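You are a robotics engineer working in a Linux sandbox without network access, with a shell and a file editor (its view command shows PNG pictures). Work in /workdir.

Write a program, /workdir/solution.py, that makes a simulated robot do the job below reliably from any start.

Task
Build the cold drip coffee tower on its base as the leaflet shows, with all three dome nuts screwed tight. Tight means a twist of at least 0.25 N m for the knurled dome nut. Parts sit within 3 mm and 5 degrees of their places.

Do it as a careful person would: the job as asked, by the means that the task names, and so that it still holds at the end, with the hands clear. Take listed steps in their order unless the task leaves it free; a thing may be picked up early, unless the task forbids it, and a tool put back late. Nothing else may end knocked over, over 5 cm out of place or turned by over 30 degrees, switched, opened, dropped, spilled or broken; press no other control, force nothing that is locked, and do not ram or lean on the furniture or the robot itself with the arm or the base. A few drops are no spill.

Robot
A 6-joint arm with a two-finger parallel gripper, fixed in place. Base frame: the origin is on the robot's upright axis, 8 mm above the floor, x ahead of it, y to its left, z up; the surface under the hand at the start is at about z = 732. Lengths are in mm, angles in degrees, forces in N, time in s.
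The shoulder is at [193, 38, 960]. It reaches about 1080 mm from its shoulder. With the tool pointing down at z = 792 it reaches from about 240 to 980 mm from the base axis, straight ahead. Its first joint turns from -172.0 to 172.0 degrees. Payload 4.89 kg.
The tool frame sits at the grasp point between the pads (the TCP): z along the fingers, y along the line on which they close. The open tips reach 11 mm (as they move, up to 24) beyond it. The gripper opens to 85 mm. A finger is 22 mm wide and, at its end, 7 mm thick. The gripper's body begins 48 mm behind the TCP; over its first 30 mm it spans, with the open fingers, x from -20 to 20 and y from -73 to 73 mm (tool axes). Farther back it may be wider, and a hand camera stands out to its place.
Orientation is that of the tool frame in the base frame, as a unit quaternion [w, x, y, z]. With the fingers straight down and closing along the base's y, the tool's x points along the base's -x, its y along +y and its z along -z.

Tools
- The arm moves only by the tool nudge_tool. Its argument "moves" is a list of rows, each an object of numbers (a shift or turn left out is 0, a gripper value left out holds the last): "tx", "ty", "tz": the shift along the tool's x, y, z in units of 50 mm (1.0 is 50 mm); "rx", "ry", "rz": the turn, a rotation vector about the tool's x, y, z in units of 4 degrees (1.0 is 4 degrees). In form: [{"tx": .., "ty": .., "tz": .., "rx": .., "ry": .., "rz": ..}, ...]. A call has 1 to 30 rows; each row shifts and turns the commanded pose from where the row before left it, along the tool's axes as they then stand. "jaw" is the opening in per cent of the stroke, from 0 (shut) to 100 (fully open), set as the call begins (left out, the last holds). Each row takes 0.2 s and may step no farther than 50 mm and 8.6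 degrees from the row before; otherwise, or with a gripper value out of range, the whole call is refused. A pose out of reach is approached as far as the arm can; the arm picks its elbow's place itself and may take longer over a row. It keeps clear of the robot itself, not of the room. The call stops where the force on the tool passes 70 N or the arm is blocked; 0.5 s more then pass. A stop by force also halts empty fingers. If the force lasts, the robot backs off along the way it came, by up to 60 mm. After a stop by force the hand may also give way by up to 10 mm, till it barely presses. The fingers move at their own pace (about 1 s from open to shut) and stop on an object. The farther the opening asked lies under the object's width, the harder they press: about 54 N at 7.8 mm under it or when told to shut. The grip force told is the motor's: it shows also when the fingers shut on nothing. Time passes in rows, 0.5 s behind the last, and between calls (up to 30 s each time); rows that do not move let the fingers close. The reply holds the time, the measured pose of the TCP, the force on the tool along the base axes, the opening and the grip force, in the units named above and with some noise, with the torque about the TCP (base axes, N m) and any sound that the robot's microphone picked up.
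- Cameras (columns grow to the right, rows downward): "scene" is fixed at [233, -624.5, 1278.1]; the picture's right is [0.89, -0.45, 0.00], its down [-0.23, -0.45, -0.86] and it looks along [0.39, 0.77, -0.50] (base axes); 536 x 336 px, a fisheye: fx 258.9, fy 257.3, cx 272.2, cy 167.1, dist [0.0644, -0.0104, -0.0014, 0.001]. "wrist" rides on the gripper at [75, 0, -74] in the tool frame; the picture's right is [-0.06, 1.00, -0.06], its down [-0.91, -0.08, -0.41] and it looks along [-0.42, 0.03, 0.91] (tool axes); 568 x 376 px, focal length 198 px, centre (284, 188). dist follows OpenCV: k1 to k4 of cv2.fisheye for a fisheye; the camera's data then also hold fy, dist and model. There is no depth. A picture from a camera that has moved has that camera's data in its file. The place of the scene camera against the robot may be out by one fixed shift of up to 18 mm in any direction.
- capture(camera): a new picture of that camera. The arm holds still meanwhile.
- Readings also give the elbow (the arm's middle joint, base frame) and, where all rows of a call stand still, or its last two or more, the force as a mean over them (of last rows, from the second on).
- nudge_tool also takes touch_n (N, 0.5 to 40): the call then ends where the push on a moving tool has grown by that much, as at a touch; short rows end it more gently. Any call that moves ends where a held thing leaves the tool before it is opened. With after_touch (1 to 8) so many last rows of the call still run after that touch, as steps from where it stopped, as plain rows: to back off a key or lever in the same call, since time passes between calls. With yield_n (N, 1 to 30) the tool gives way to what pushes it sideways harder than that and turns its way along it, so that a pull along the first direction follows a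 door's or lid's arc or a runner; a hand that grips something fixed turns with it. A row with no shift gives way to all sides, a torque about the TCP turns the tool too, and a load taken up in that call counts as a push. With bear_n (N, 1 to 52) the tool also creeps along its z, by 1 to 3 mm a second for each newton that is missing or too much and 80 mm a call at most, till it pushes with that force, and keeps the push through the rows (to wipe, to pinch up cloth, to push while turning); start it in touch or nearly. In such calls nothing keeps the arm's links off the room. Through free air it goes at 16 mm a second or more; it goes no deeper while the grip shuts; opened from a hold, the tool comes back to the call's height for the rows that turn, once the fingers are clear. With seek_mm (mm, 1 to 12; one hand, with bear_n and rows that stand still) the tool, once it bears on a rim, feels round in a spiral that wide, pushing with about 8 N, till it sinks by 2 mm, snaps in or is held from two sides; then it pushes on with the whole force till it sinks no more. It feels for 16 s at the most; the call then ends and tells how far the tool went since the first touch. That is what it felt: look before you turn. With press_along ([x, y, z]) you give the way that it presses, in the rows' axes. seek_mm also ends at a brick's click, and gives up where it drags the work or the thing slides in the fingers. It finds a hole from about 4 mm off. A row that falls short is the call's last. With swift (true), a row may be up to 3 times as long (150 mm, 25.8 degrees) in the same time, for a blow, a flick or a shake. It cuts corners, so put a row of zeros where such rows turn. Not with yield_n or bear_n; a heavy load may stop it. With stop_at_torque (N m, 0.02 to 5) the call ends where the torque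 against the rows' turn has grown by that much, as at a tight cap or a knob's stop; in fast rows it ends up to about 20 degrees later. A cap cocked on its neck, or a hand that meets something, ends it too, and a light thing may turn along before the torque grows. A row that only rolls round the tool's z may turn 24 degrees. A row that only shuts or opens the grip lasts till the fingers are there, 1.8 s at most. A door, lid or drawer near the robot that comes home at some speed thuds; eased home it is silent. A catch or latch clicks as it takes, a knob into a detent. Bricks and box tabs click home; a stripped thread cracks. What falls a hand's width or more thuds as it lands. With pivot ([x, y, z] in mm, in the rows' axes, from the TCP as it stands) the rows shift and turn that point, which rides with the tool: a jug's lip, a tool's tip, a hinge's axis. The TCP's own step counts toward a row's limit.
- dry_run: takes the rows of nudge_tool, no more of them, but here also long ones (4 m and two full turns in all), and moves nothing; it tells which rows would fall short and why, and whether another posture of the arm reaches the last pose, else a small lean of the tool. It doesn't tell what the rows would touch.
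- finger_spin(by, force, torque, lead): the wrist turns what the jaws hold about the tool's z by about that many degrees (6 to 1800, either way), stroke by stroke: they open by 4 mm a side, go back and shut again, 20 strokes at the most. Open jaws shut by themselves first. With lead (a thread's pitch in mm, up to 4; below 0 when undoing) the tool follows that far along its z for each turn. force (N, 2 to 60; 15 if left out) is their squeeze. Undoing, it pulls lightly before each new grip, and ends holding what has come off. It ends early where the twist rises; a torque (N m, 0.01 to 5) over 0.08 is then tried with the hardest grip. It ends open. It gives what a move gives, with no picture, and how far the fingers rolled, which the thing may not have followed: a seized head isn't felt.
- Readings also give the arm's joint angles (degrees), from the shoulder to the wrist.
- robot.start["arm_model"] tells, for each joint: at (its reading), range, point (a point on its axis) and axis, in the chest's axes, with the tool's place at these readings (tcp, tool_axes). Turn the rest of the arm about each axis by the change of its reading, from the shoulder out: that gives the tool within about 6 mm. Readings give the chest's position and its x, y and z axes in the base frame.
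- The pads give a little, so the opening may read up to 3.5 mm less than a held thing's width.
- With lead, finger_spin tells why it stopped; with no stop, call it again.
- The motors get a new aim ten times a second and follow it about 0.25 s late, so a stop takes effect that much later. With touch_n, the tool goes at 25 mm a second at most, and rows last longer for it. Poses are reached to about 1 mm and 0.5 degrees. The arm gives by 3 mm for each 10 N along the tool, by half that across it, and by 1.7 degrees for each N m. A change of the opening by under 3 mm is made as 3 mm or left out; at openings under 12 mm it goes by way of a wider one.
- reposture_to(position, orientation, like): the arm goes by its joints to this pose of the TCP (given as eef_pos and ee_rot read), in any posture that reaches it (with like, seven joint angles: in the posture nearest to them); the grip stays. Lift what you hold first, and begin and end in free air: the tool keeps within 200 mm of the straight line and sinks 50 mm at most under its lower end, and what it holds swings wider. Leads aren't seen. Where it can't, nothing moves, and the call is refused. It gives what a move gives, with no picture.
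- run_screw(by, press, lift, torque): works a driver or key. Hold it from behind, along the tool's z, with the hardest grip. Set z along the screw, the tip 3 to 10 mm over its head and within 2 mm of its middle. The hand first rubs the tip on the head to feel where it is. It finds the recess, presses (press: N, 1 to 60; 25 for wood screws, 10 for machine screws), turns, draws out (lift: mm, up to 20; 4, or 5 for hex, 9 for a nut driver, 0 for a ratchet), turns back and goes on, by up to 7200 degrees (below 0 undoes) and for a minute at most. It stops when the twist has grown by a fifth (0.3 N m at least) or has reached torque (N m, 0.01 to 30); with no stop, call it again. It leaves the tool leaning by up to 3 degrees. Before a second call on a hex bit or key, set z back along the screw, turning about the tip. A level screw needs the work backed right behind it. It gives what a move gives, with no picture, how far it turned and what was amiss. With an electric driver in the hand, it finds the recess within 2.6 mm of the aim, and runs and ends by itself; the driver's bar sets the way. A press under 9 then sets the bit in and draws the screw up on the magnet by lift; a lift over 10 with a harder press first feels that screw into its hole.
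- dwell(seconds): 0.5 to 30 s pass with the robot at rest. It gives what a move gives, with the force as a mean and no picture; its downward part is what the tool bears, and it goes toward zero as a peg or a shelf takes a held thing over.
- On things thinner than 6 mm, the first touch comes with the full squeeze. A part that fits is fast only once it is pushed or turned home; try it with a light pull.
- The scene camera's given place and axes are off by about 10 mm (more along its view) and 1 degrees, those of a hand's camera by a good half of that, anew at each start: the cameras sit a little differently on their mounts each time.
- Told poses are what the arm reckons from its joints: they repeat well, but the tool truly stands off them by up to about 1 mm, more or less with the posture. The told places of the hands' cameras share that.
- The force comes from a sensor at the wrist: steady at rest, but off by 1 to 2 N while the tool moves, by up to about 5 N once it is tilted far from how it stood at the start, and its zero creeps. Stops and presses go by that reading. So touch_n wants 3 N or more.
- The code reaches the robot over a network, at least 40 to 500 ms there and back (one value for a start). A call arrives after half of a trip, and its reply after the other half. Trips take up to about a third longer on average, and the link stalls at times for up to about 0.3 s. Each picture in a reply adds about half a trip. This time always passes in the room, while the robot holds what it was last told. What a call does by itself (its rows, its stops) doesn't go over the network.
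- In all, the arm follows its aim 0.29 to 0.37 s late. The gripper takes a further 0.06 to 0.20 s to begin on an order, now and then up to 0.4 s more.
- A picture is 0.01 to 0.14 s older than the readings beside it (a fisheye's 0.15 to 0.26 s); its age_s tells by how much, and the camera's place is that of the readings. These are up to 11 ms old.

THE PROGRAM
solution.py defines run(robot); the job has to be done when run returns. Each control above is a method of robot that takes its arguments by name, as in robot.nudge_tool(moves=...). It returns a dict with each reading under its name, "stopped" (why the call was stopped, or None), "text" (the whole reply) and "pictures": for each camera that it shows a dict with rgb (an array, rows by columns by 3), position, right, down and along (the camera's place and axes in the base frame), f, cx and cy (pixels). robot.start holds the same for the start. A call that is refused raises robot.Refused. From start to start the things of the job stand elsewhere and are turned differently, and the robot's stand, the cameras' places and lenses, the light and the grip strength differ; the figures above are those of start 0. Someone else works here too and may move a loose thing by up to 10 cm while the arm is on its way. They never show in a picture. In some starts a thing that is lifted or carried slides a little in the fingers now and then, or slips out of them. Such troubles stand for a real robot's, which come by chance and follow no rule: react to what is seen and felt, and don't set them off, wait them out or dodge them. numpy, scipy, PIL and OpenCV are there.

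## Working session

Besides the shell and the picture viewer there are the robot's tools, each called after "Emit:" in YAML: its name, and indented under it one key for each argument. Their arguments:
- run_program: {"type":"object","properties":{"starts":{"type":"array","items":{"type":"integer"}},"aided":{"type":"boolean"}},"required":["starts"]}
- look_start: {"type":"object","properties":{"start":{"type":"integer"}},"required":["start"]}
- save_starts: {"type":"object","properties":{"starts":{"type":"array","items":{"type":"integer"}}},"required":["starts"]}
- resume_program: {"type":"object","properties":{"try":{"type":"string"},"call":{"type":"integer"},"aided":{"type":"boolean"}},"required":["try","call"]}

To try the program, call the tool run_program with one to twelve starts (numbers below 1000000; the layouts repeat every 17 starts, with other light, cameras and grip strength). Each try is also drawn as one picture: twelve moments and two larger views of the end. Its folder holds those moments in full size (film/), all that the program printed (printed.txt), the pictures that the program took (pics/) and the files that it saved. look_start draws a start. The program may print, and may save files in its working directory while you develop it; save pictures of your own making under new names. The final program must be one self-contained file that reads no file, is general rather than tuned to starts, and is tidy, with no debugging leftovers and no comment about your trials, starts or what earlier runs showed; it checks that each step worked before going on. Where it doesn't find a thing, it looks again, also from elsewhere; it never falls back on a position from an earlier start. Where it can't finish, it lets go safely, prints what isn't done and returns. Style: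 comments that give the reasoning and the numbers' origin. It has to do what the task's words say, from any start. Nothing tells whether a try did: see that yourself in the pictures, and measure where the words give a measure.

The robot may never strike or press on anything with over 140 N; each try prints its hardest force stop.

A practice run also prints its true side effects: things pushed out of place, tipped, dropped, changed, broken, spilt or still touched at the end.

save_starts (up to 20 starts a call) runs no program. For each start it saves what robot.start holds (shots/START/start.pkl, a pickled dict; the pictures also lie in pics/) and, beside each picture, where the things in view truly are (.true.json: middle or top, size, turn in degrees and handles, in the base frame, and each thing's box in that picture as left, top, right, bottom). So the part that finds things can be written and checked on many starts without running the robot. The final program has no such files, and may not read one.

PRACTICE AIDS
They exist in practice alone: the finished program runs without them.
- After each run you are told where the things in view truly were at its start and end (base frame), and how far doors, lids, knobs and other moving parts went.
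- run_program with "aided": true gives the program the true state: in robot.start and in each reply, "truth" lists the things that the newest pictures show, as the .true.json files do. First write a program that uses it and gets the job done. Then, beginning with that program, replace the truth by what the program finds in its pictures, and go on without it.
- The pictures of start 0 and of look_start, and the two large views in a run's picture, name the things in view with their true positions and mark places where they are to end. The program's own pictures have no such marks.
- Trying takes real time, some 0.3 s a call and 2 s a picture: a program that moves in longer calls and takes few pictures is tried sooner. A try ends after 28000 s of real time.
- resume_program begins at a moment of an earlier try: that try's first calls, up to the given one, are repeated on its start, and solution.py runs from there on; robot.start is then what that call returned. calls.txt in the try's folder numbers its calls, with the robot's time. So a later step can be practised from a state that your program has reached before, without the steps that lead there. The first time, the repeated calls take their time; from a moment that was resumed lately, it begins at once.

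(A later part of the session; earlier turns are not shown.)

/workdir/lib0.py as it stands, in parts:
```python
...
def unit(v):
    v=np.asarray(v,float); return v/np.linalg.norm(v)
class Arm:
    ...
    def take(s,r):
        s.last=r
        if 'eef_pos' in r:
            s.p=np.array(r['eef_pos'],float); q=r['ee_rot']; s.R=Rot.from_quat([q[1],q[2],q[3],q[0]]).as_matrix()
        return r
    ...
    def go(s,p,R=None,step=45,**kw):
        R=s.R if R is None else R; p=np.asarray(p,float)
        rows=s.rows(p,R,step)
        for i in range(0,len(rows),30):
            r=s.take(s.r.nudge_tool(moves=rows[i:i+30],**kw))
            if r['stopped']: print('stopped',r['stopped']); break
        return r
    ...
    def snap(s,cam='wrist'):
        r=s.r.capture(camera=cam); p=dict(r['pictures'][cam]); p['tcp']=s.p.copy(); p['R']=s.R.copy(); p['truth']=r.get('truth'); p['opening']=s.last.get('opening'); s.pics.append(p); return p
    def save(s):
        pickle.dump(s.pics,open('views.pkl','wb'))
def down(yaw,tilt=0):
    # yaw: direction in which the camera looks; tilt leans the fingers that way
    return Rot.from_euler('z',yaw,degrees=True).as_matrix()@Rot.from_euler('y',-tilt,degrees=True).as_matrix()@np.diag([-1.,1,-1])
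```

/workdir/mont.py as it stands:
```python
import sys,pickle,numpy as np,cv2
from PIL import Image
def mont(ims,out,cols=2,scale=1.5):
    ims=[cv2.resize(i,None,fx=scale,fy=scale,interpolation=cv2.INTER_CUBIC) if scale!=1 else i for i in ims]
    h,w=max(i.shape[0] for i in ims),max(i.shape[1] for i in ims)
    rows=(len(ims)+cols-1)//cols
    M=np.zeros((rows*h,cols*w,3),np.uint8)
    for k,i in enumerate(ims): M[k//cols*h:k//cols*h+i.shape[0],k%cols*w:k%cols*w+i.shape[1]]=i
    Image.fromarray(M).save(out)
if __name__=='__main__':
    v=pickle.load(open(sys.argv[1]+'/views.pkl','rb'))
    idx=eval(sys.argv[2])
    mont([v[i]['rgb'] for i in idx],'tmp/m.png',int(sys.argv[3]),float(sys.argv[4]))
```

```bash
cd /workdir && cat >> lib0.py <<'E'
def stretch(p,R):
    z=R[:,2]; W=np.asarray(p,float)-242.1*z-[60,0,960]
    q1=np.arctan2(W[1],W[0])-np.arcsin(min(1,134/np.hypot(W[0],W[1])))
    L=np.array([-np.sin(q1),np.cos(q1),0])
    return np.linalg.norm(W-100*unit(np.cross(z,L))-134*L)
def view(a,T,yaw,tilt,d):
    R=down(yaw,tilt); C=np.asarray(T,float)-d*R@a.camR[:,2]
    return C-R@a.camp,R
E
cat lib0.py > solution.py; cat >> solution.py <<'E'
def run(robot):
    a=Arm(robot)
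    B=np.array([829.,-117,742])
    for yaw in (-48,-3,42,132):
        a.go([588,-331,1220],down(yaw)); a.snap('scene')
    a.go([588,-331,1220],down(42))
    for j in (60,25,0):
        a.take(robot.nudge_tool(moves=[{}]*6,jaw=j)); a.snap('scene'); print(j,a.last['opening'],a.last['gripper_force'])
    a.take(robot.nudge_tool(moves=[{}]*6,jaw=100))
    a.go([600,-200,1050],down(0))
    parts=dict(flask=(735,-324,775),filt=(550,-234,775),lid=(509,-184,755),vessel=(602,-199,778),cyl=(652,-120,770),nut=(587,-53,752),pillar=(705,41,771),spr=(754,52,750),shelf=(866,122,747))
    for n,T in parts.items():
        T=np.array(T,float)
        az=np.degrees(np.arctan2(*(B-T)[1::-1]))
        if n in('flask',): az=40
        if n=='shelf': az=-30
        if n=='spr': az=-85
        for yaw,tilt in ((az,-20),(az+40,0),(az-40,0),(az,20),(az,42)):
            d=120
            while True:
                p,R=view(a,T,yaw,tilt,d)
                if min(p[2]-15,(p+R@a.camp)[2]-30)>742+80: break
                d+=5
            if np.hypot(*(p-B)[:2])<150 or stretch(p,R)>812: print('skip',n,yaw,tilt); continue
            if np.linalg.norm(p-a.p)>130:
                a.go([a.p[0],a.p[1],1000]); a.go([p[0],p[1],1000],R)
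            a.go(p,R); a.snap()['tag']=n
    a.go([a.p[0],a.p[1],1020])
    for yaw,tilt,d in ((-90,0,200),(-40,0,200),(10,0,200),(60,0,200),(110,0,200),(30,30,240),(-30,30,240),(-70,30,240)):
        p,R=view(a,B+[0,0,150],yaw,tilt,d)
        if stretch(p,R)>812: print('skip base',yaw); continue
        a.go(p,R); a.snap()['tag']='base'
    a.save()
E
```

```text
(no output)
```

Emit:
run_program:
  starts: [35]

```text
start 35: the program ran to its end; ended at 172 s after 128 calls; force stops 0; side effects: none; picture: runs/006_start35/film.png
truly, at the start (base frame, mm): drip flask middle [735.0, -324.0, 773.0], turned 99.0 degrees; tower shelf middle [1001.0, 81.0, 747.0], turned 101.0 degrees; tower shelf middle [866.0, 122.0, 747.0], turned -134.0 degrees; coffee cylinder middle [652.0, -120.0, 769.0], turned -114.0 degrees; ceramic filter middle [550.0, -234.0, 777.0], turned 8.0 degrees; drip spreader middle [754.0, 52.0, 750.0], turned 68.0 degrees; tower pillar middle [830.0, 252.0, 771.0], turned 177.0 degrees; tower pillar middle [705.0, 41.0, 771.0], turned 158.0 degrees; tower pillar middle [796.0, -256.0, 771.0], turned 174.0 degrees; water vessel middle [602.0, -199.0, 778.0], turned -107.0 degrees; tower lid middle [509.0, -184.0, 755.0], turned 158.0 degrees; knurled dome nut middle [587.0, -53.0, 752.0], turned -12.0 degrees; knurled dome nut middle [513.0, -127.0, 752.0], turned -69.0 degrees; knurled dome nut middle [739.0, 158.0, 752.0], turned -9.0 degrees
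truly, at the end (base frame, mm): drip flask middle [735.0, -324.0, 773.0], turned 99.0 degrees; tower shelf middle [1001.0, 81.0, 747.0], turned 101.0 degrees; tower shelf middle [866.0, 122.0, 747.0], turned -134.0 degrees; coffee cylinder middle [652.0, -120.0, 769.0], turned -114.0 degrees; ceramic filter middle [550.0, -234.0, 777.0], turned 8.0 degrees; drip spreader middle [754.0, 52.0, 750.0], turned 68.0 degrees; tower pillar middle [830.0, 252.0, 771.0], turned 177.0 degrees; tower pillar middle [705.0, 41.0, 771.0], turned 158.0 degrees; tower pillar middle [796.0, -256.0, 771.0], turned 174.0 degrees; water vessel middle [594.0, -260.0, 778.0], turned -107.0 degrees; tower lid middle [509.0, -184.0, 755.0], turned 158.0 degrees; knurled dome nut middle [587.0, -53.0, 752.0], turned -12.0 degrees; knurled dome nut middle [513.0, -127.0, 752.0], turned -69.0 degrees; knurled dome nut middle [739.0, 158.0, 752.0], turned -9.0 degrees; tower base middle [829.0, -117.0, 840.0], turned -163.0 degrees; drip tower leaflet middle [1056.0, -257.0, 870.0], turned -129.0 degrees
60 51.2 0.1
25 21.2 0.1
0 0.0 51.3
skip cyl 0.9710219310791666 -20
skip spr -85 -20
skip shelf -30 -20
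```

```bash
cd /workdir && python3 -c "
import pickle
from mont import mont
v=pickle.load(open('runs/006_start35/views.pkl','rb'))
mont([p['rgb'][20:300,150:400] for p in v[:7]],'tmp/m.png',4,1.7)
w=[p for p in v[7:] if p['tag'] not in ('base',)]
print([(i,p.get('tag')) for i,p in enumerate(v)])
mont([p['rgb'][188-75:188+75,284-75:284+75] for p in w[:34]],'tmp/m2.png',7,1.7)
"
```

```text
[(0, None), (1, None), (2, None), (3, None), (4, None), (5, None), (6, None), (7, 'flask'), (8, 'flask'), (9, 'flask'), (10, 'flask'), (11, 'flask'), (12, 'filt'), (13, 'filt'), (14, 'filt'), (15, 'filt'), (16, 'filt'), (17, 'lid'), (18, 'lid'), (19, 'lid'), (20, 'lid'), (21, 'lid'), (22, 'vessel'), (23, 'vessel'), (24, 'vessel'), (25, 'vessel'), (26, 'vessel'), (27, 'cyl'), (28, 'cyl'), (29, 'cyl'), (30, 'cyl'), (31, 'nut'), (32, 'nut'), (33, 'nut'), (34, 'nut'), (35, 'nut'), (36, 'pillar'), (37, 'pillar'), (38, 'pillar'), (39, 'pillar'), (40, 'pillar'), (41, 'spr'), (42, 'spr'), (43, 'spr'), (44, 'spr'), (45, 'shelf'), (46, 'shelf'), (47, 'shelf'), (48, 'shelf'), (49, 'base'), (50, 'base'), (51, 'base'), (52, 'base'), (53, 'base'), (54, 'base'), (55, 'base'), (56, 'base')]
```

View /workdir/tmp/m.png

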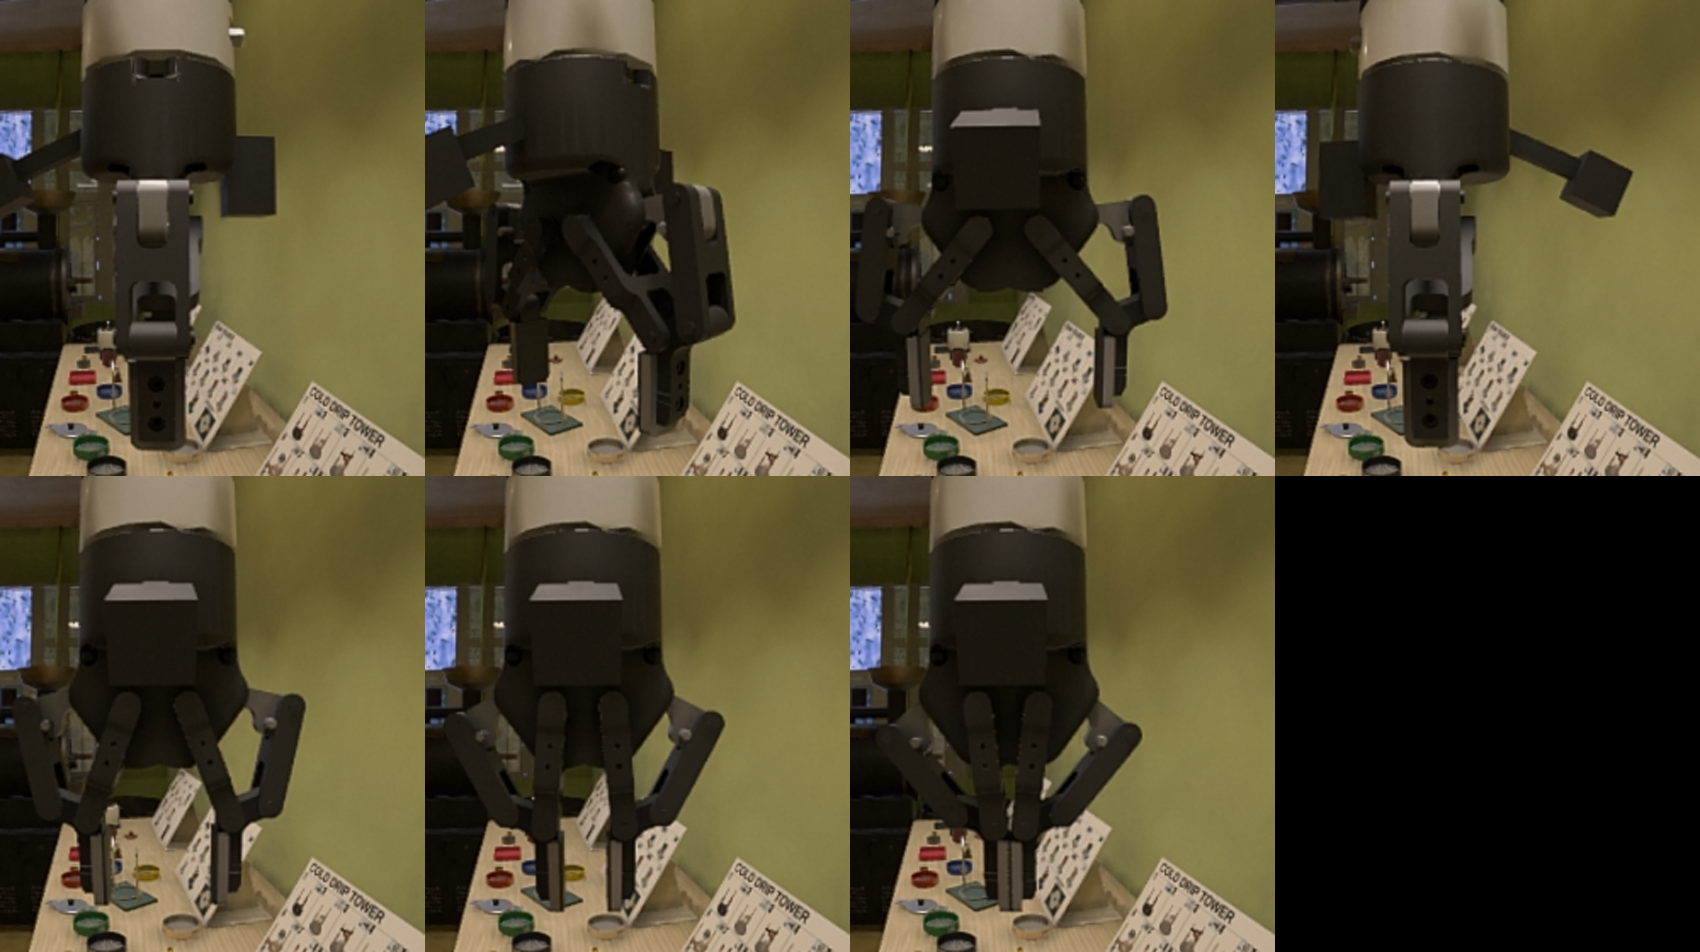

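View /workdir/tmp/m2.png

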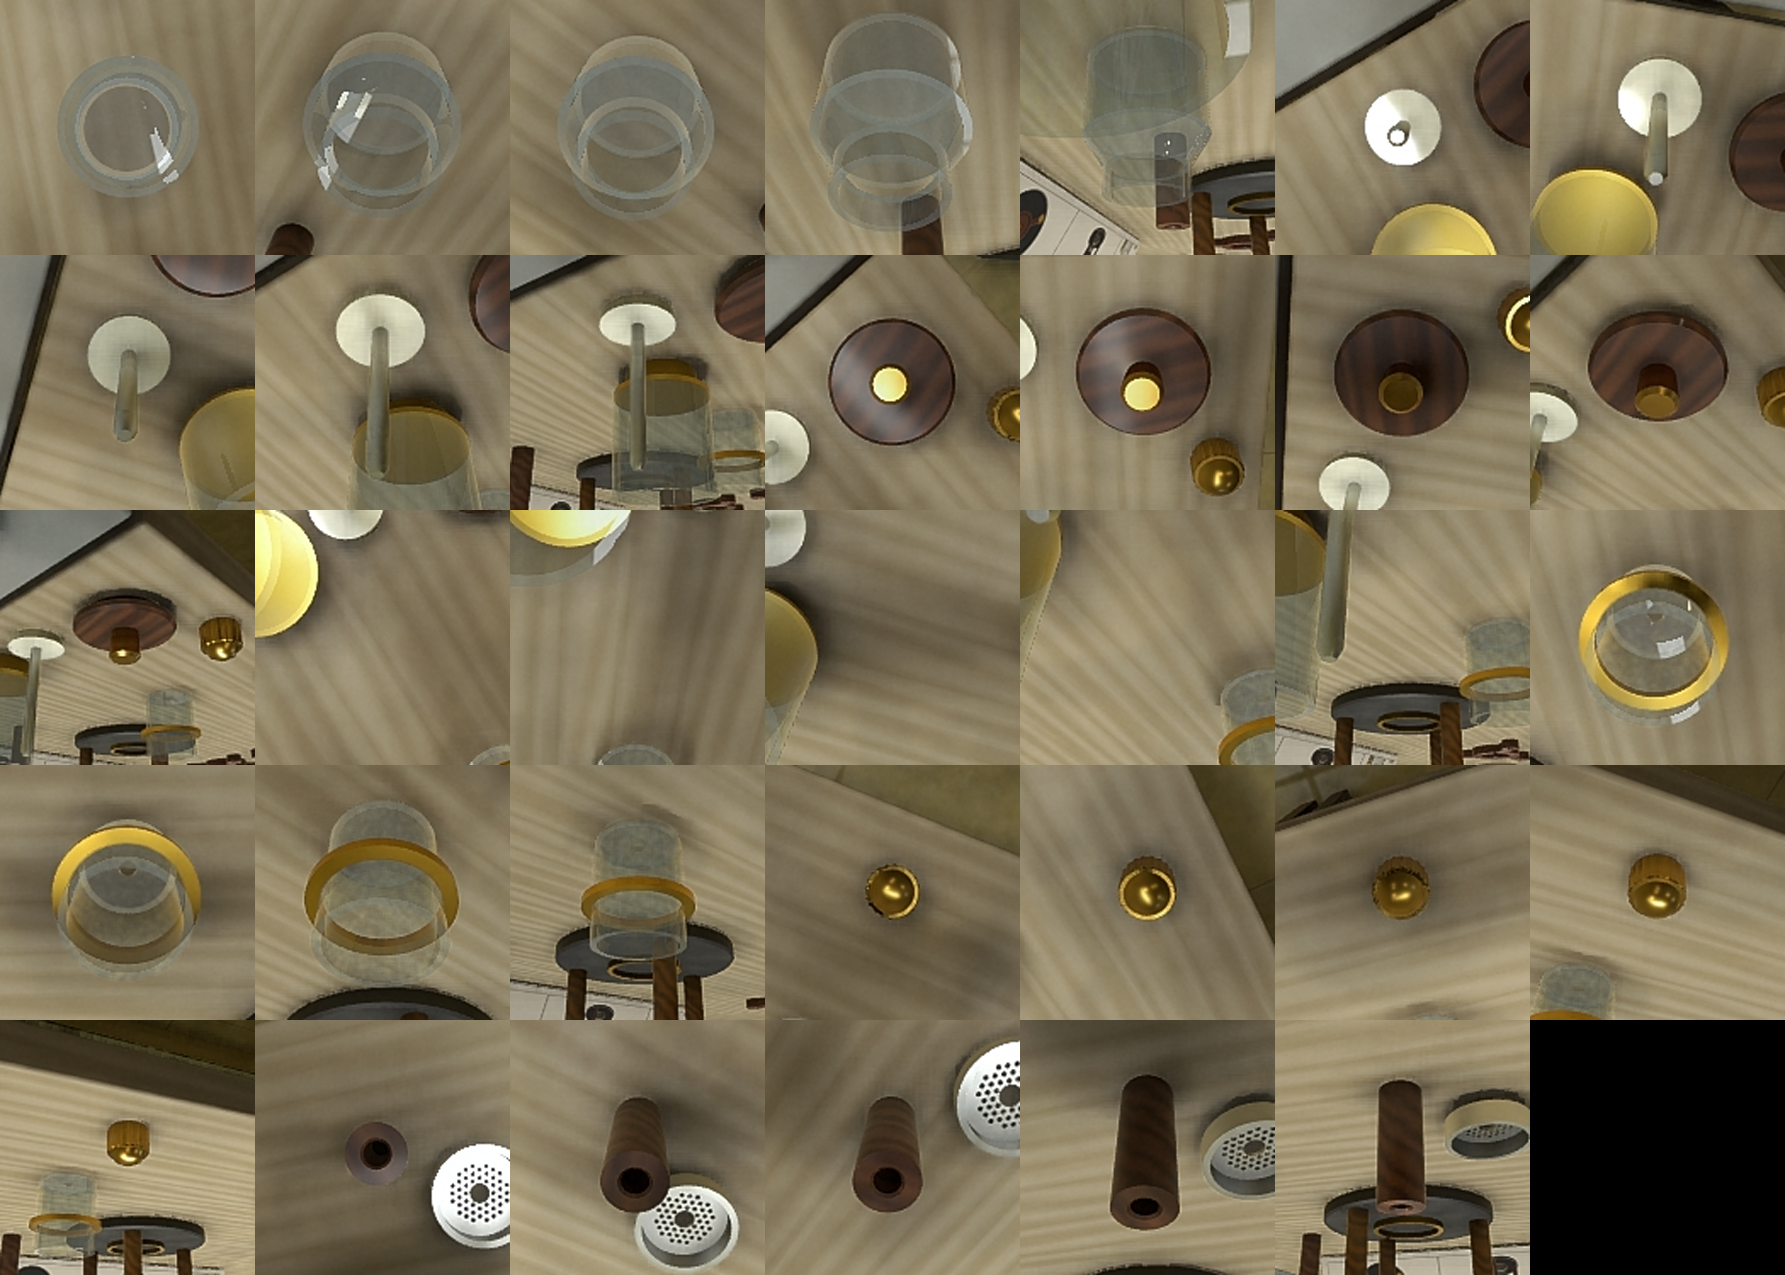

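```bash
cd /workdir && python3 mont.py runs/006_start35 "[43,45,48,49,51,54]" 3 1.1
```

```text
(no output)
```

View /workdir/tmp/m.png

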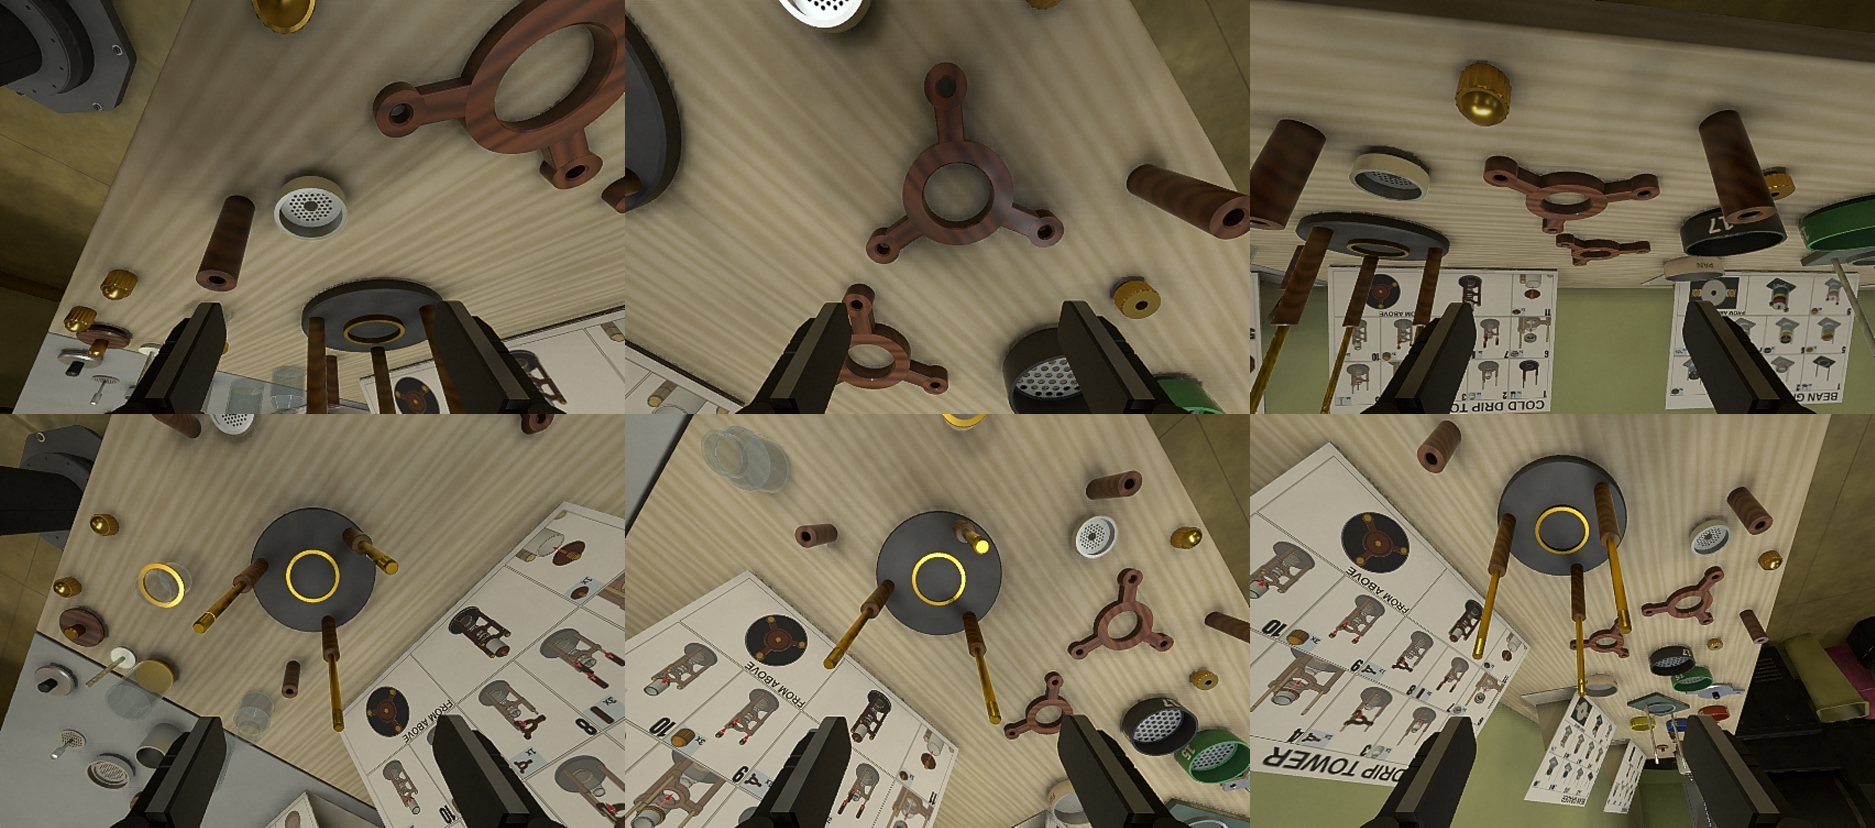

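```bash
cd /workdir && cat > ba.py <<'E'
import numpy as np, cv2, pickle, sys, itertools
from scipy.spatial.transform import Rotation as Rot
from scipy.optimize import least_squares
def cam(p):
    R=np.array([p['right'],p['down'],p['along']]).T; U,_,V=np.linalg.svd(R); return U@V,np.array(p['position'],float)
def feats(p):
    g=cv2.cvtColor(p['rgb'],cv2.COLOR_RGB2GRAY)
    m=np.full(g.shape,255,np.uint8); dark=cv2.dilate((cv2.GaussianBlur(g,(0,0),2)<30).astype(np.uint8),np.ones((15,15))); dark[:235]=0; m[dark>0]=0
    k,d=cv2.SIFT_create(contrastThreshold=0.02,enable_precise_upscale=True).detectAndCompute(g,m)
    keep=[i for i,x in enumerate(k) if x.size<8]
    return np.array([k[i].pt for i in keep]),d[keep]
def tracks(v):
    F=[feats(p) for p in v]; bf=cv2.BFMatcher(); par={}
    def find(x):
        while par.setdefault(x,x)!=x: x=par[x]
        return x
    for i,j in itertools.combinations(range(len(v)),2):
        if len(F[i][0])<3 or len(F[j][0])<3: continue
        m=[a for a,b in bf.knnMatch(F[i][1],F[j][1],2) if a.distance<.7*b.distance]
        if len(m)<8: continue
        a=np.array([x.queryIdx for x in m]);b=np.array([x.trainIdx for x in m])
        def rays(p,uv):
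            R,c=cam(p); d=np.c_[(uv-[p['cx'],p['cy']])/p['f'],np.ones(len(uv))]@R.T; return c,d/np.linalg.norm(d,axis=1)[:,None]
        c1,d1=rays(v[i],F[i][0][a]);c2,d2=rays(v[j],F[j][0][b])
        n=np.cross(d1,d2); gap=np.abs(n@(c2-c1))/np.linalg.norm(n,axis=1)
        for x,y,g in zip(a,b,gap):
            if g<20: par[find((i,tuple(F[i][0][x])))]=find((j,tuple(F[j][0][y])))
    T={}
    for x in list(par): T.setdefault(find(x),[]).append(x)
    T=[t for t in T.values() if len(t)>=3 and len({a for a,_ in t})==len(t)]
    vi=np.array([a for t in T for a,_ in t]);uv=np.array([b for t in T for _,b in t]);ti=np.array([k for k,t in enumerate(T) for _ in t])
    return vi,ti,uv
def solve(v,vi,ti,uv,free,perview=False):
    Rs=np.array([cam(p)[0] for p in v]);Cs=np.array([cam(p)[1] for p in v]);p=v[0];n=ti.max()+1
    w=np.ones(len(vi))
    def res(y,full=False):
        x=np.zeros(10);x[free]=y[:len(free)]
        R=Rs@Rot.from_rotvec(np.radians(x[3:6])).as_matrix();C=Cs+Rs@x[:3];f=p['f']+x[6]
        if perview:
            e=y[len(free):].reshape(-1,6); C=C+e[:,:3]; R=Rot.from_rotvec(np.radians(e[:,3:])/8).as_matrix()@R
        m=(uv-[p['cx']+x[7],p['cy']+x[8]])/f; m=m*(1+x[9]*(m**2).sum(1))[:,None]
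        d=np.einsum('nij,nj->ni',R[vi],np.c_[m,np.ones(len(m))]);d/=np.linalg.norm(d,axis=1)[:,None]
        ww=w.copy()
        for it in range(2):
            M=(np.eye(3)-d[:,:,None]*d[:,None])*ww[:,None,None];A=np.zeros((n,3,3));b=np.zeros((n,3));np.add.at(A,ti,M);np.add.at(b,ti,np.einsum('nij,nj->ni',M,C[vi]))
            X=np.linalg.solve(A+1e-14*np.eye(3),b[...,None])[...,0]
            q=np.einsum('nji,nj->ni',R[vi],X[ti]-C[vi]); ww=w*(300/np.maximum(np.linalg.norm(q,axis=1),50))**2
        r=(q[:,:2]/q[:,2:]-m)*f
        if full: return r,X
        return np.r_[(r*np.sqrt(w)[:,None]).ravel(),y[len(free):]*.5]
    y=np.zeros(len(free)+(6*len(v) if perview else 0))
    for th in (6,2,1,.7):
        s=least_squares(res,y,loss='cauchy',f_scale=th/2,max_nfev=10);y=s.x
        r,X=res(y,True);e=np.linalg.norm(r,axis=1);mx=np.zeros(n);np.maximum.at(mx,ti,e);w=np.where(mx[ti]<th*1.5,1,1e-6)
    sd=np.sqrt(np.diag(np.linalg.pinv(s.jac.T@s.jac)))*.25
    print('n',int(w.sum()),'of',len(w),'med',np.median(e[w>.5]).round(3),y[:len(free)].round(3),'sd',sd[:len(free)].round(2))
    return y,X
if __name__=='__main__':
    np.set_printoptions(suppress=True,linewidth=200)
    v=pickle.load(open('runs/006_start35/views.pkl','rb'))[7:]
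    print(v[0]['R'].T@(v[0]['position']-v[0]['tcp']))
    t=tracks(v)
    solve(v,*t,list(range(6)));solve(v,*t,list(range(10)));solve(v,*t,[0,1,2,3,4,5,7,8])
    v=v[-8:];t=tracks(v)
    solve(v,*t,list(range(6)));solve(v,*t,list(range(10)));y,_=solve(v,*t,list(range(10)),True);print(y[10:].reshape(-1,6).round(2))
E
time python3 ba.py
```

```text
[ 84.58110905  -3.82893692 -75.08365491]
n 463 of 968 med 0.234 [ 1.592 -0.319  6.429 -0.25  -0.303 -0.268] sd [0.11 0.13 0.16 0.02 0.02 0.01]
n 460 of 968 med 0.216 [ 1.348 -0.701  5.756 -0.23  -0.365 -0.262  0.223 -0.511 -0.541 -0.001] sd [0.12 0.13 0.28 0.03 0.02 0.02 0.18 0.1  0.16 0.  ]
n 477 of 968 med 0.225 [ 1.295 -0.34   6.103 -0.197 -0.379 -0.255 -0.63  -0.408] sd [0.12 0.13 0.14 0.02 0.02 0.01 0.1  0.14]
n 235 of 350 med 0.215 [ 2.101 -0.413  8.345 -0.23  -0.406 -0.181] sd [0.24 0.17 0.75 0.02 0.04 0.04]
n 243 of 350 med 0.19 [ 1.312 -0.458  5.509 -0.148 -0.386 -0.237  0.475 -0.577 -0.608 -0.003] sd [0.3  0.2  3.04 0.08 0.04 0.04 1.79 0.15 0.36 0.01]
n 249 of 350 med 0.21 [ 1.492  0.043 -1.463 -0.45  -0.803 -0.1    9.988 -1.858  0.258 -0.022] sd [0.61 0.98 7.58 0.13 0.1  0.16 2.35 0.42 0.6  0.01]
[[-0.02  0.1   2.29 -0.26  0.18  0.18]
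 [ 0.02 -0.49  0.79 -0.   -0.05  0.02]
 [-0.   -0.19  0.04  0.13 -0.02 -0.34]
 [-0.15  0.05 -0.38 -0.44  0.25 -0.05]
 [ 0.07 -0.03 -1.97 -0.09 -0.33  0.01]
 [ 2.71  0.33 -0.32  0.27 -0.23 -0.07]
 [-0.53  0.15  2.26  0.2   0.18  0.02]
 [ 0.31 -0.02 -0.01 -2.23 -0.    0.32]]
real	0m4.367s
user	0m6.874s
sys	0m0.386s
```

```bash
cd /workdir && cat > prof.py <<'E'
from ba import *
from mont import mont
from scipy.ndimage import map_coordinates, maximum_filter
from scipy.optimize import minimize
np.set_printoptions(suppress=True,linewidth=200)
def load(path,first=0):
    v=[p for p in pickle.load(open(path,'rb'))[first:]]
    for p in v: p['cx']-=.5;p['cy']-=.5
    y,_=solve(v,*tracks(v),list(range(6)))
    for p in v:
        R,C=cam(p);p['Rc']=R@Rot.from_rotvec(np.radians(y[3:6])).as_matrix();p['C']=C+R@y[:3]
        im=cv2.GaussianBlur(np.sqrt(p['rgb'].astype(np.float32)+10),(0,0),.6)
        p['gx']=cv2.Scharr(im,-1,1,0)/32;p['gy']=cv2.Scharr(im,-1,0,1)/32
    return v
def pr(p,X):
    q=(X-p['C'])@p['Rc'];return q[...,:2]/q[...,2:]*p['f']+[p['cx'],p['cy']]
def edge(p,X,T,sat=.25):
    u=pr(p,X);t=pr(p,X+T*.1)-u;t/=np.linalg.norm(t,axis=-1,keepdims=True)+1e-12
    sh=u.shape[:-1];m=u.reshape(sh[0],-1,2).astype(np.float32)
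    gx=cv2.remap(p['gx'],m,None,cv2.INTER_CUBIC).reshape(sh+(3,));gy=cv2.remap(p['gy'],m,None,cv2.INTER_CUBIC).reshape(sh+(3,))
    n=np.linalg.norm(gx*t[...,1:]-gy*t[...,:1],axis=-1);a=np.linalg.norm(gx*t[...,:1]+gy*t[...,1:],axis=-1)
    g=np.maximum(n-2*a,0);return g/(g+sat)
def circ(vs,c,r,z,n=40):
    a=np.arange(n)*2*np.pi/n;D=np.c_[np.cos(a),np.sin(a),0*a];T=np.c_[-np.sin(a),np.cos(a),0*a]
    X=c+r[...,None,None]*D+z[...,None,None]*np.array([0,0,1.])
    return np.mean([edge(p,X,T).mean(-1) for p in vs],0)
def sil(vs,c,r,z):
    o=[]
    for p in vs:
        d=(p['C']-c)*[1,1,0];D=np.linalg.norm(d);d/=D
        if D<r.max()*1.5: continue
        for s in(1,-1):
            k=r/D;X=c+(r*k)[...,None]*d+(s*r*np.sqrt(1-k*k))[...,None]*np.array([-d[1],d[0],0])+z[...,None]*np.array([0,0,1.])
            u=pr(p,X).astype(np.float32);g=np.hypot(np.linalg.norm(cv2.remap(p['gx'],u,None,cv2.INTER_CUBIC),axis=-1),np.linalg.norm(cv2.remap(p['gy'],u,None,cv2.INTER_CUBIC),axis=-1));o.append(g/(g+.25))
    return np.mean(o,0)
def profile(vs,name,c,R,z0,z1,K=8):
    c=np.array(c,float)
    r,z=np.meshgrid(np.arange(.25,R,.25),np.arange(z1,z0,-.25))
    for it in range(2):
        H=circ(vs,c,r,z);pk=np.argwhere((H==maximum_filter(H,7)));pk=pk[np.argsort(-H[tuple(pk.T)])][:8];pk=tuple(pk.T)
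        if it==0: c[:2]=minimize(lambda x:-circ(vs,np.r_[x,c[2]],r[pk][:4],z[pk][:4]).sum(),c[:2],method='Nelder-Mead',options=dict(initial_simplex=c[:2]+np.array([[0,0],[.7,0],[0,.7]]),xatol=.02)).x
    print(name,c.round(2),[(float(a),float(b),round(float(h),2)) for a,b,h in zip(r[pk],z[pk],H[pk])])
    S=sil(vs,c,r,z);M=np.hstack([(S/S.max())[:,::-1]**2,(H/H.max())**2])
    im=cv2.applyColorMap(cv2.resize((M*255).astype(np.uint8),None,fx=K/4,fy=K/4),cv2.COLORMAP_INFERNO)[...,::-1].copy()
    for zz in range(int(np.ceil(z0/10))*10,int(z1),10):
        for rr in range(-int(R//10)*10,int(R),10): cv2.circle(im,(int(im.shape[1]/2+rr*K),int((z1-zz)*K)),1,(0,255,255),-1)
        cv2.putText(im,str(zz),(0,int((z1-zz)*K)),0,.4,(0,255,255))
    cv2.putText(im,name,(40,12),0,.5,(255,255,255));return im
if __name__=='__main__':
    v=load('runs/006_start35/views.pkl',7);pickle.dump(v,open('tmp/v35.pkl','wb'))
    Z=741.6;by=lambda *t:[p for p in v if p['tag'] in t]
    ims=[profile(by('flask'),'flask',(735,-324,Z),32,-3,70),profile(by('filt'),'filt',(550,-234,Z),24,-3,76),profile(by('filt','vessel'),'vessel',(594,-260,Z),32,-3,78),
    profile(by('cyl'),'cyl',(652,-120,Z),30,-3,60),profile(by('pillar'),'pillar',(705,41,Z),15,-3,62),profile(by('lid'),'lid',(509,-184,Z),32,-3,32)]
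    b=[profile(by('nut'),'nut',(587,-53,Z),15,-3,26),profile(by('spr'),'spr',(754,52,Z),32,-3,22)]
    ims[5]=np.vstack([ims[5],b[1]]); pad=np.zeros_like(ims[4]);pad[:b[0].shape[0]]=b[0];ims[4]=np.hstack([ims[4],pad])
    mont(ims,'tmp/m.png',3,1)
E
time python3 prof.py
```

```text
n 477 of 965 med 0.224 [ 1.352 -0.348  6.125 -0.18  -0.361 -0.257] sd [0.11 0.12 0.13 0.02 0.01 0.01]
flask [ 735.05 -324.11  741.6 ] [(15.0, 52.0, 0.56), (27.0, 38.5, 0.5), (27.0, 3.25, 0.45), (18.0, 52.0, 0.43), (15.0, 63.5, 0.4), (17.75, 63.5, 0.39), (24.25, 3.5, 0.36), (24.0, 38.25, 0.36)]
filt [ 549.9 -234.1  741.6] [(17.5, 6.0, 0.86), (1.75, 71.25, 0.58), (3.25, 5.5, 0.5), (18.75, -1.25, 0.43), (3.5, 68.5, 0.38), (2.0, 65.0, 0.29), (16.5, 18.0, 0.27), (3.0, 15.0, 0.27)]
vessel [ 594.01 -260.33  741.6 ] [(28.0, 16.25, 0.41), (25.0, 72.5, 0.25), (28.0, 72.5, 0.24), (25.0, 17.25, 0.24), (25.75, 14.5, 0.23), (24.0, 21.0, 0.2), (30.75, 7.5, 0.2), (28.75, 4.5, 0.19)]
cyl [ 652.04 -119.91  741.6 ] [(26.25, 36.75, 0.73), (21.0, 36.5, 0.64), (20.25, 34.0, 0.63), (18.25, 54.25, 0.46), (24.5, 30.5, 0.44), (21.5, 3.25, 0.44), (21.5, 54.25, 0.41), (22.0, 43.25, 0.41)]
pillar [704.78  40.97 741.6 ] [(4.5, 56.75, 0.84), (10.5, 57.5, 0.72), (10.5, -0.75, 0.49), (5.0, 62.0, 0.36), (11.0, 53.25, 0.33), (9.0, 61.0, 0.29), (1.5, 61.0, 0.28), (5.0, 43.75, 0.26)]
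lid [ 509.07 -184.31  741.6 ] [(29.0, 8.5, 0.84), (8.75, 25.25, 0.75), (6.75, 27.5, 0.72), (27.25, 11.25, 0.72), (7.5, 10.25, 0.53), (28.5, 0.25, 0.51), (30.5, 1.5, 0.48), (8.25, 17.5, 0.35)]
nut [587.02 -53.08 741.6 ] [(10.5, 15.75, 0.61), (9.5, 14.5, 0.59), (11.5, 14.25, 0.59), (12.25, 0.5, 0.51), (4.25, 17.5, 0.44), (13.25, 4.0, 0.42), (4.75, 16.25, 0.41), (4.25, 15.25, 0.41)]
spr [753.6   52.07 741.6 ] [(4.0, 8.75, 0.78), (19.75, 18.0, 0.77), (22.5, 17.75, 0.68), (21.75, 5.5, 0.57), (19.75, 8.5, 0.51), (20.0, 7.0, 0.5), (18.5, 9.75, 0.5), (23.25, -0.25, 0.4)]
real	0m16.854s
user	0m17.882s
sys	0m2.300s
```

View /workdir/tmp/m.png

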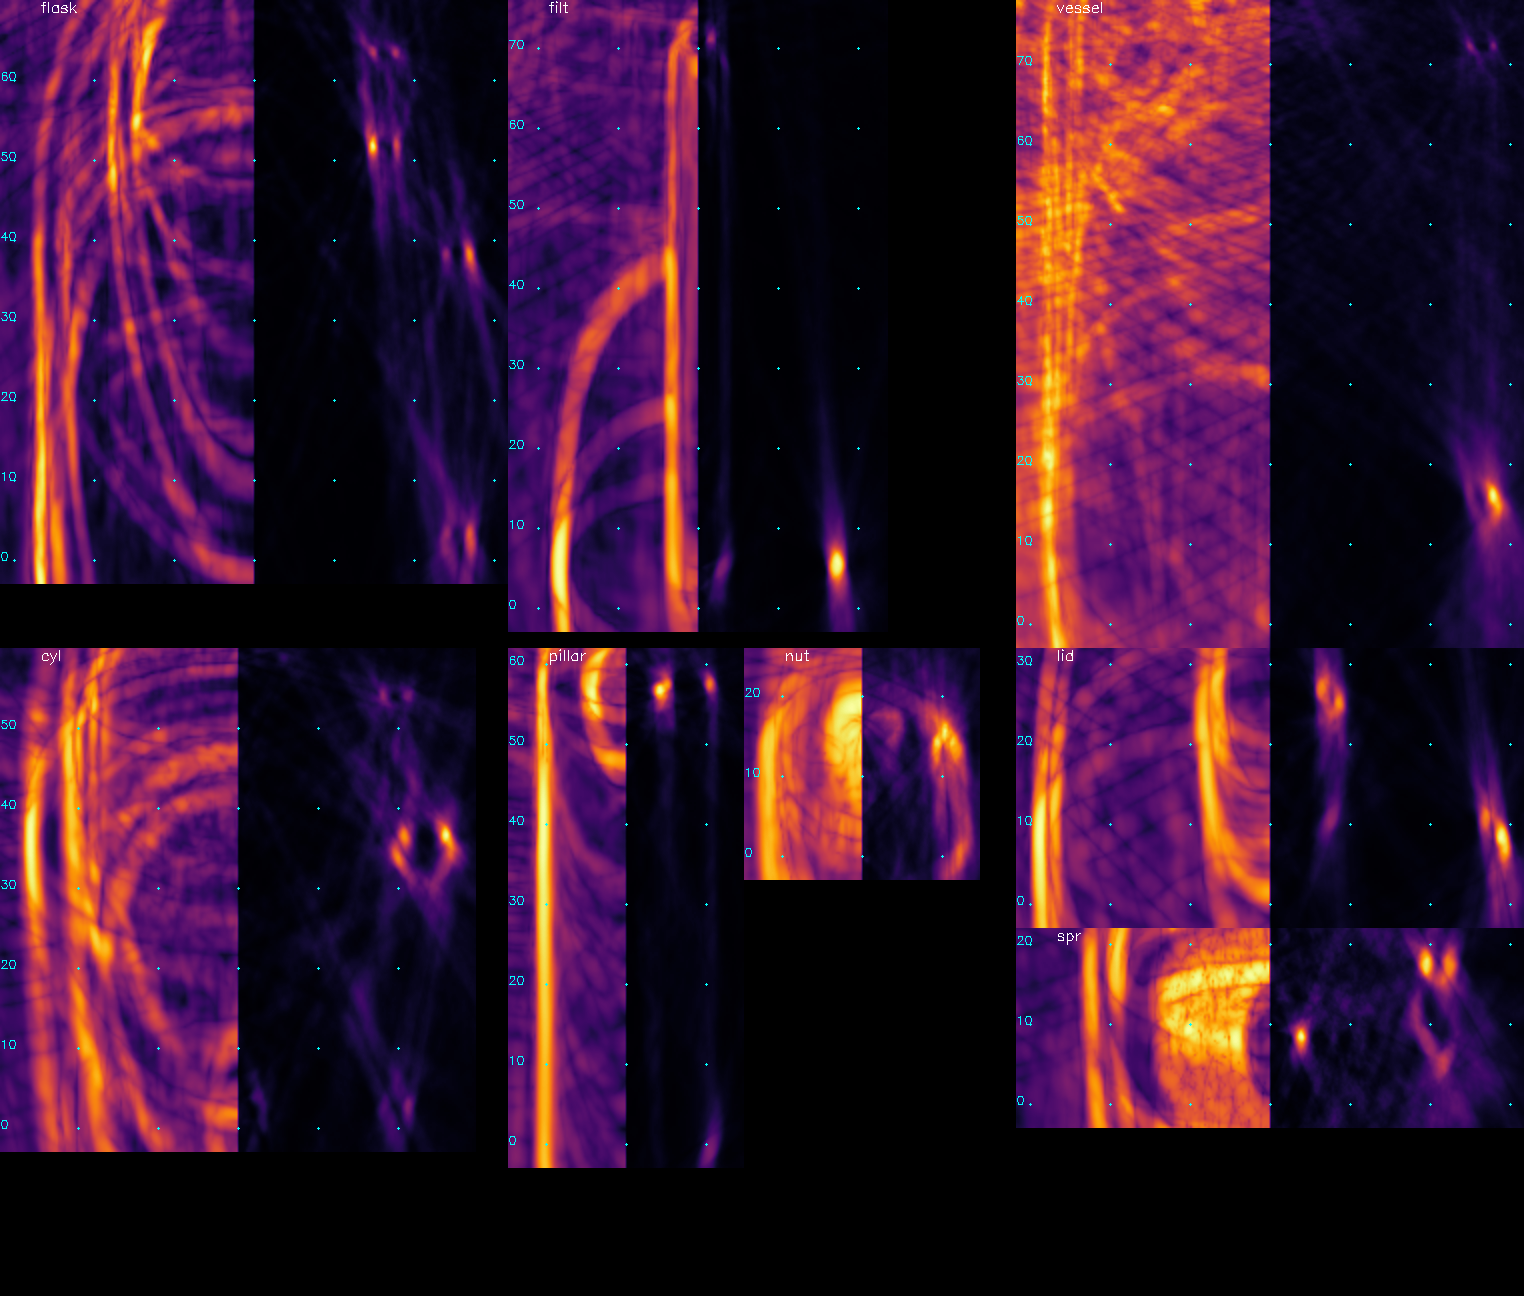

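```bash
cd /workdir && cat > prof2.py <<'E'
from prof import *
v=pickle.load(open('tmp/v35.pkl','rb'))
Z=741.6;by=lambda *t:[p for p in v if p['tag'] in t]
B=np.array([829,-117,Z]);vs=by('base')
ims=[profile(vs+[v[43],v[39],v[30]],'base',B,82,-3,20,6)]
rods=[]
for k in range(3):
    a=np.radians(-163+90+120*k);c=B+64.5*np.array([np.cos(a),np.sin(a),0])
    r=np.array([3.,3.8,9,4]);z=np.array([196.5,195,106,106])
    best=max(((circ(vs,c+[x,y,0],r[:2],z[:2]).sum(),x,y) for x in np.arange(-5,5,.5) for y in np.arange(-5,5,.5)))
    c=c+[best[1],best[2],0];print(np.linalg.norm(c-B))
    rods.append(profile(vs,'rod',c,14,90,202,6))
S=np.array([866,122,Z]);vs=by('shelf')
best=max(((circ(vs,S+[x,y,0],np.array([22.,34]),np.array([11.6,11.6])).sum(),x,y) for x in np.arange(-20,20,1) for y in np.arange(-20,20,1)))
S=S+[best[1],best[2],0]
ims.append(profile(vs,'shelf',S,82,-3,16,6))
h=[]
for k in range(3):
    a=np.radians(-134+90+120*k);c=S+64.5*np.array([np.cos(a),np.sin(a),0])
    best=max(((circ(vs,c+[x,y,0],np.array([4.7,11]),np.array([11.,11.6])).sum(),x,y) for x in np.arange(-5,5,.5) for y in np.arange(-5,5,.5)))
    c=c+[best[1],best[2],0];ims.append(profile(vs,'eye',c,82,-3,16,6))
mont([np.vstack(ims),np.hstack(rods)],'tmp/m.png',2,1)
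cr=lambda i,X,w=50:(lambda u:v[i]['rgb'][max(0,int(u[1])-w):int(u[1])+w,max(0,int(u[0])-w):int(u[0])+w][::-1,::-1])(pr(v[i],np.array(X,float)))
mont([cr(16,(594,-260,770)),cr(26,(594,-260,750)),cr(21,(509,-184,750)),cr(40,(754,52,750)),cr(44,(754,52,750)),cr(30,(652,-120,770)),cr(35,(587,-53,750)),cr(49,(768,-105,925))],'tmp/m2.png',4,4)
E
time python3 prof2.py
```

```text
base [ 828.88 -117.1   741.6 ] [(28.0, 19.0, 0.78), (32.0, 19.0, 0.76), (32.5, 14.25, 0.74), (28.5, 12.5, 0.73), (31.0, 12.0, 0.69), (30.5, 10.25, 0.69), (77.75, 11.0, 0.68), (78.5, 7.0, 0.66)]
64.21474947463992
rod [ 846.83 -178.74  741.6 ] [(8.0, 100.0, 0.56), (3.5, 195.25, 0.55), (2.5, 195.5, 0.54), (3.25, 101.0, 0.41), (3.0, 192.0, 0.32), (3.75, 181.25, 0.29), (7.75, 92.5, 0.29), (0.75, 192.5, 0.28)]
63.42843588066076
rod [872.36 -70.99 741.6 ] [(8.5, 101.25, 0.58), (2.5, 196.5, 0.53), (4.0, 195.0, 0.47), (3.5, 101.75, 0.44), (3.5, 180.75, 0.29), (0.25, 193.25, 0.27), (3.75, 191.5, 0.25), (4.25, 189.75, 0.24)]
63.901438073146494
rod [ 766.48 -102.82  741.6 ] [(2.5, 196.5, 0.59), (3.75, 195.25, 0.57), (8.5, 101.25, 0.47), (3.75, 102.0, 0.43), (3.25, 181.25, 0.33), (4.25, 189.75, 0.3), (3.75, 186.25, 0.24), (8.25, 90.75, 0.24)]
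shelf [854.2  133.71 741.6 ] [(21.75, 10.75, 0.64), (21.0, 2.5, 0.58), (34.5, 12.0, 0.58), (20.25, 6.25, 0.48), (17.25, 12.5, 0.36), (17.0, 3.75, 0.35), (15.25, 6.5, 0.31), (34.25, -0.5, 0.28)]
eye [899.99  88.77 741.6 ] [(4.75, 10.5, 0.8), (11.5, 11.5, 0.62), (8.25, 15.5, 0.37), (0.25, 8.5, 0.33), (12.25, 2.0, 0.3), (0.25, 16.0, 0.29), (11.75, 0.0, 0.29), (8.25, 8.25, 0.28)]
eye [870.28 194.89 741.6 ] [(5.5, 11.75, 0.78), (4.5, 10.75, 0.77), (11.5, 12.0, 0.57), (4.75, 2.5, 0.37), (11.5, 0.0, 0.35), (8.5, 16.0, 0.31), (9.25, -2.75, 0.3), (1.75, 6.75, 0.26)]
eye [793.12 116.59 741.6 ] [(5.0, 10.75, 0.73), (11.5, 11.75, 0.61), (12.0, 1.5, 0.43), (5.75, 0.25, 0.35), (2.25, 5.5, 0.3), (6.25, -2.75, 0.29), (12.75, -2.75, 0.27), (14.0, 7.5, 0.25)]
real	0m17.784s
user	0m18.435s
sys	0m1.285s
```

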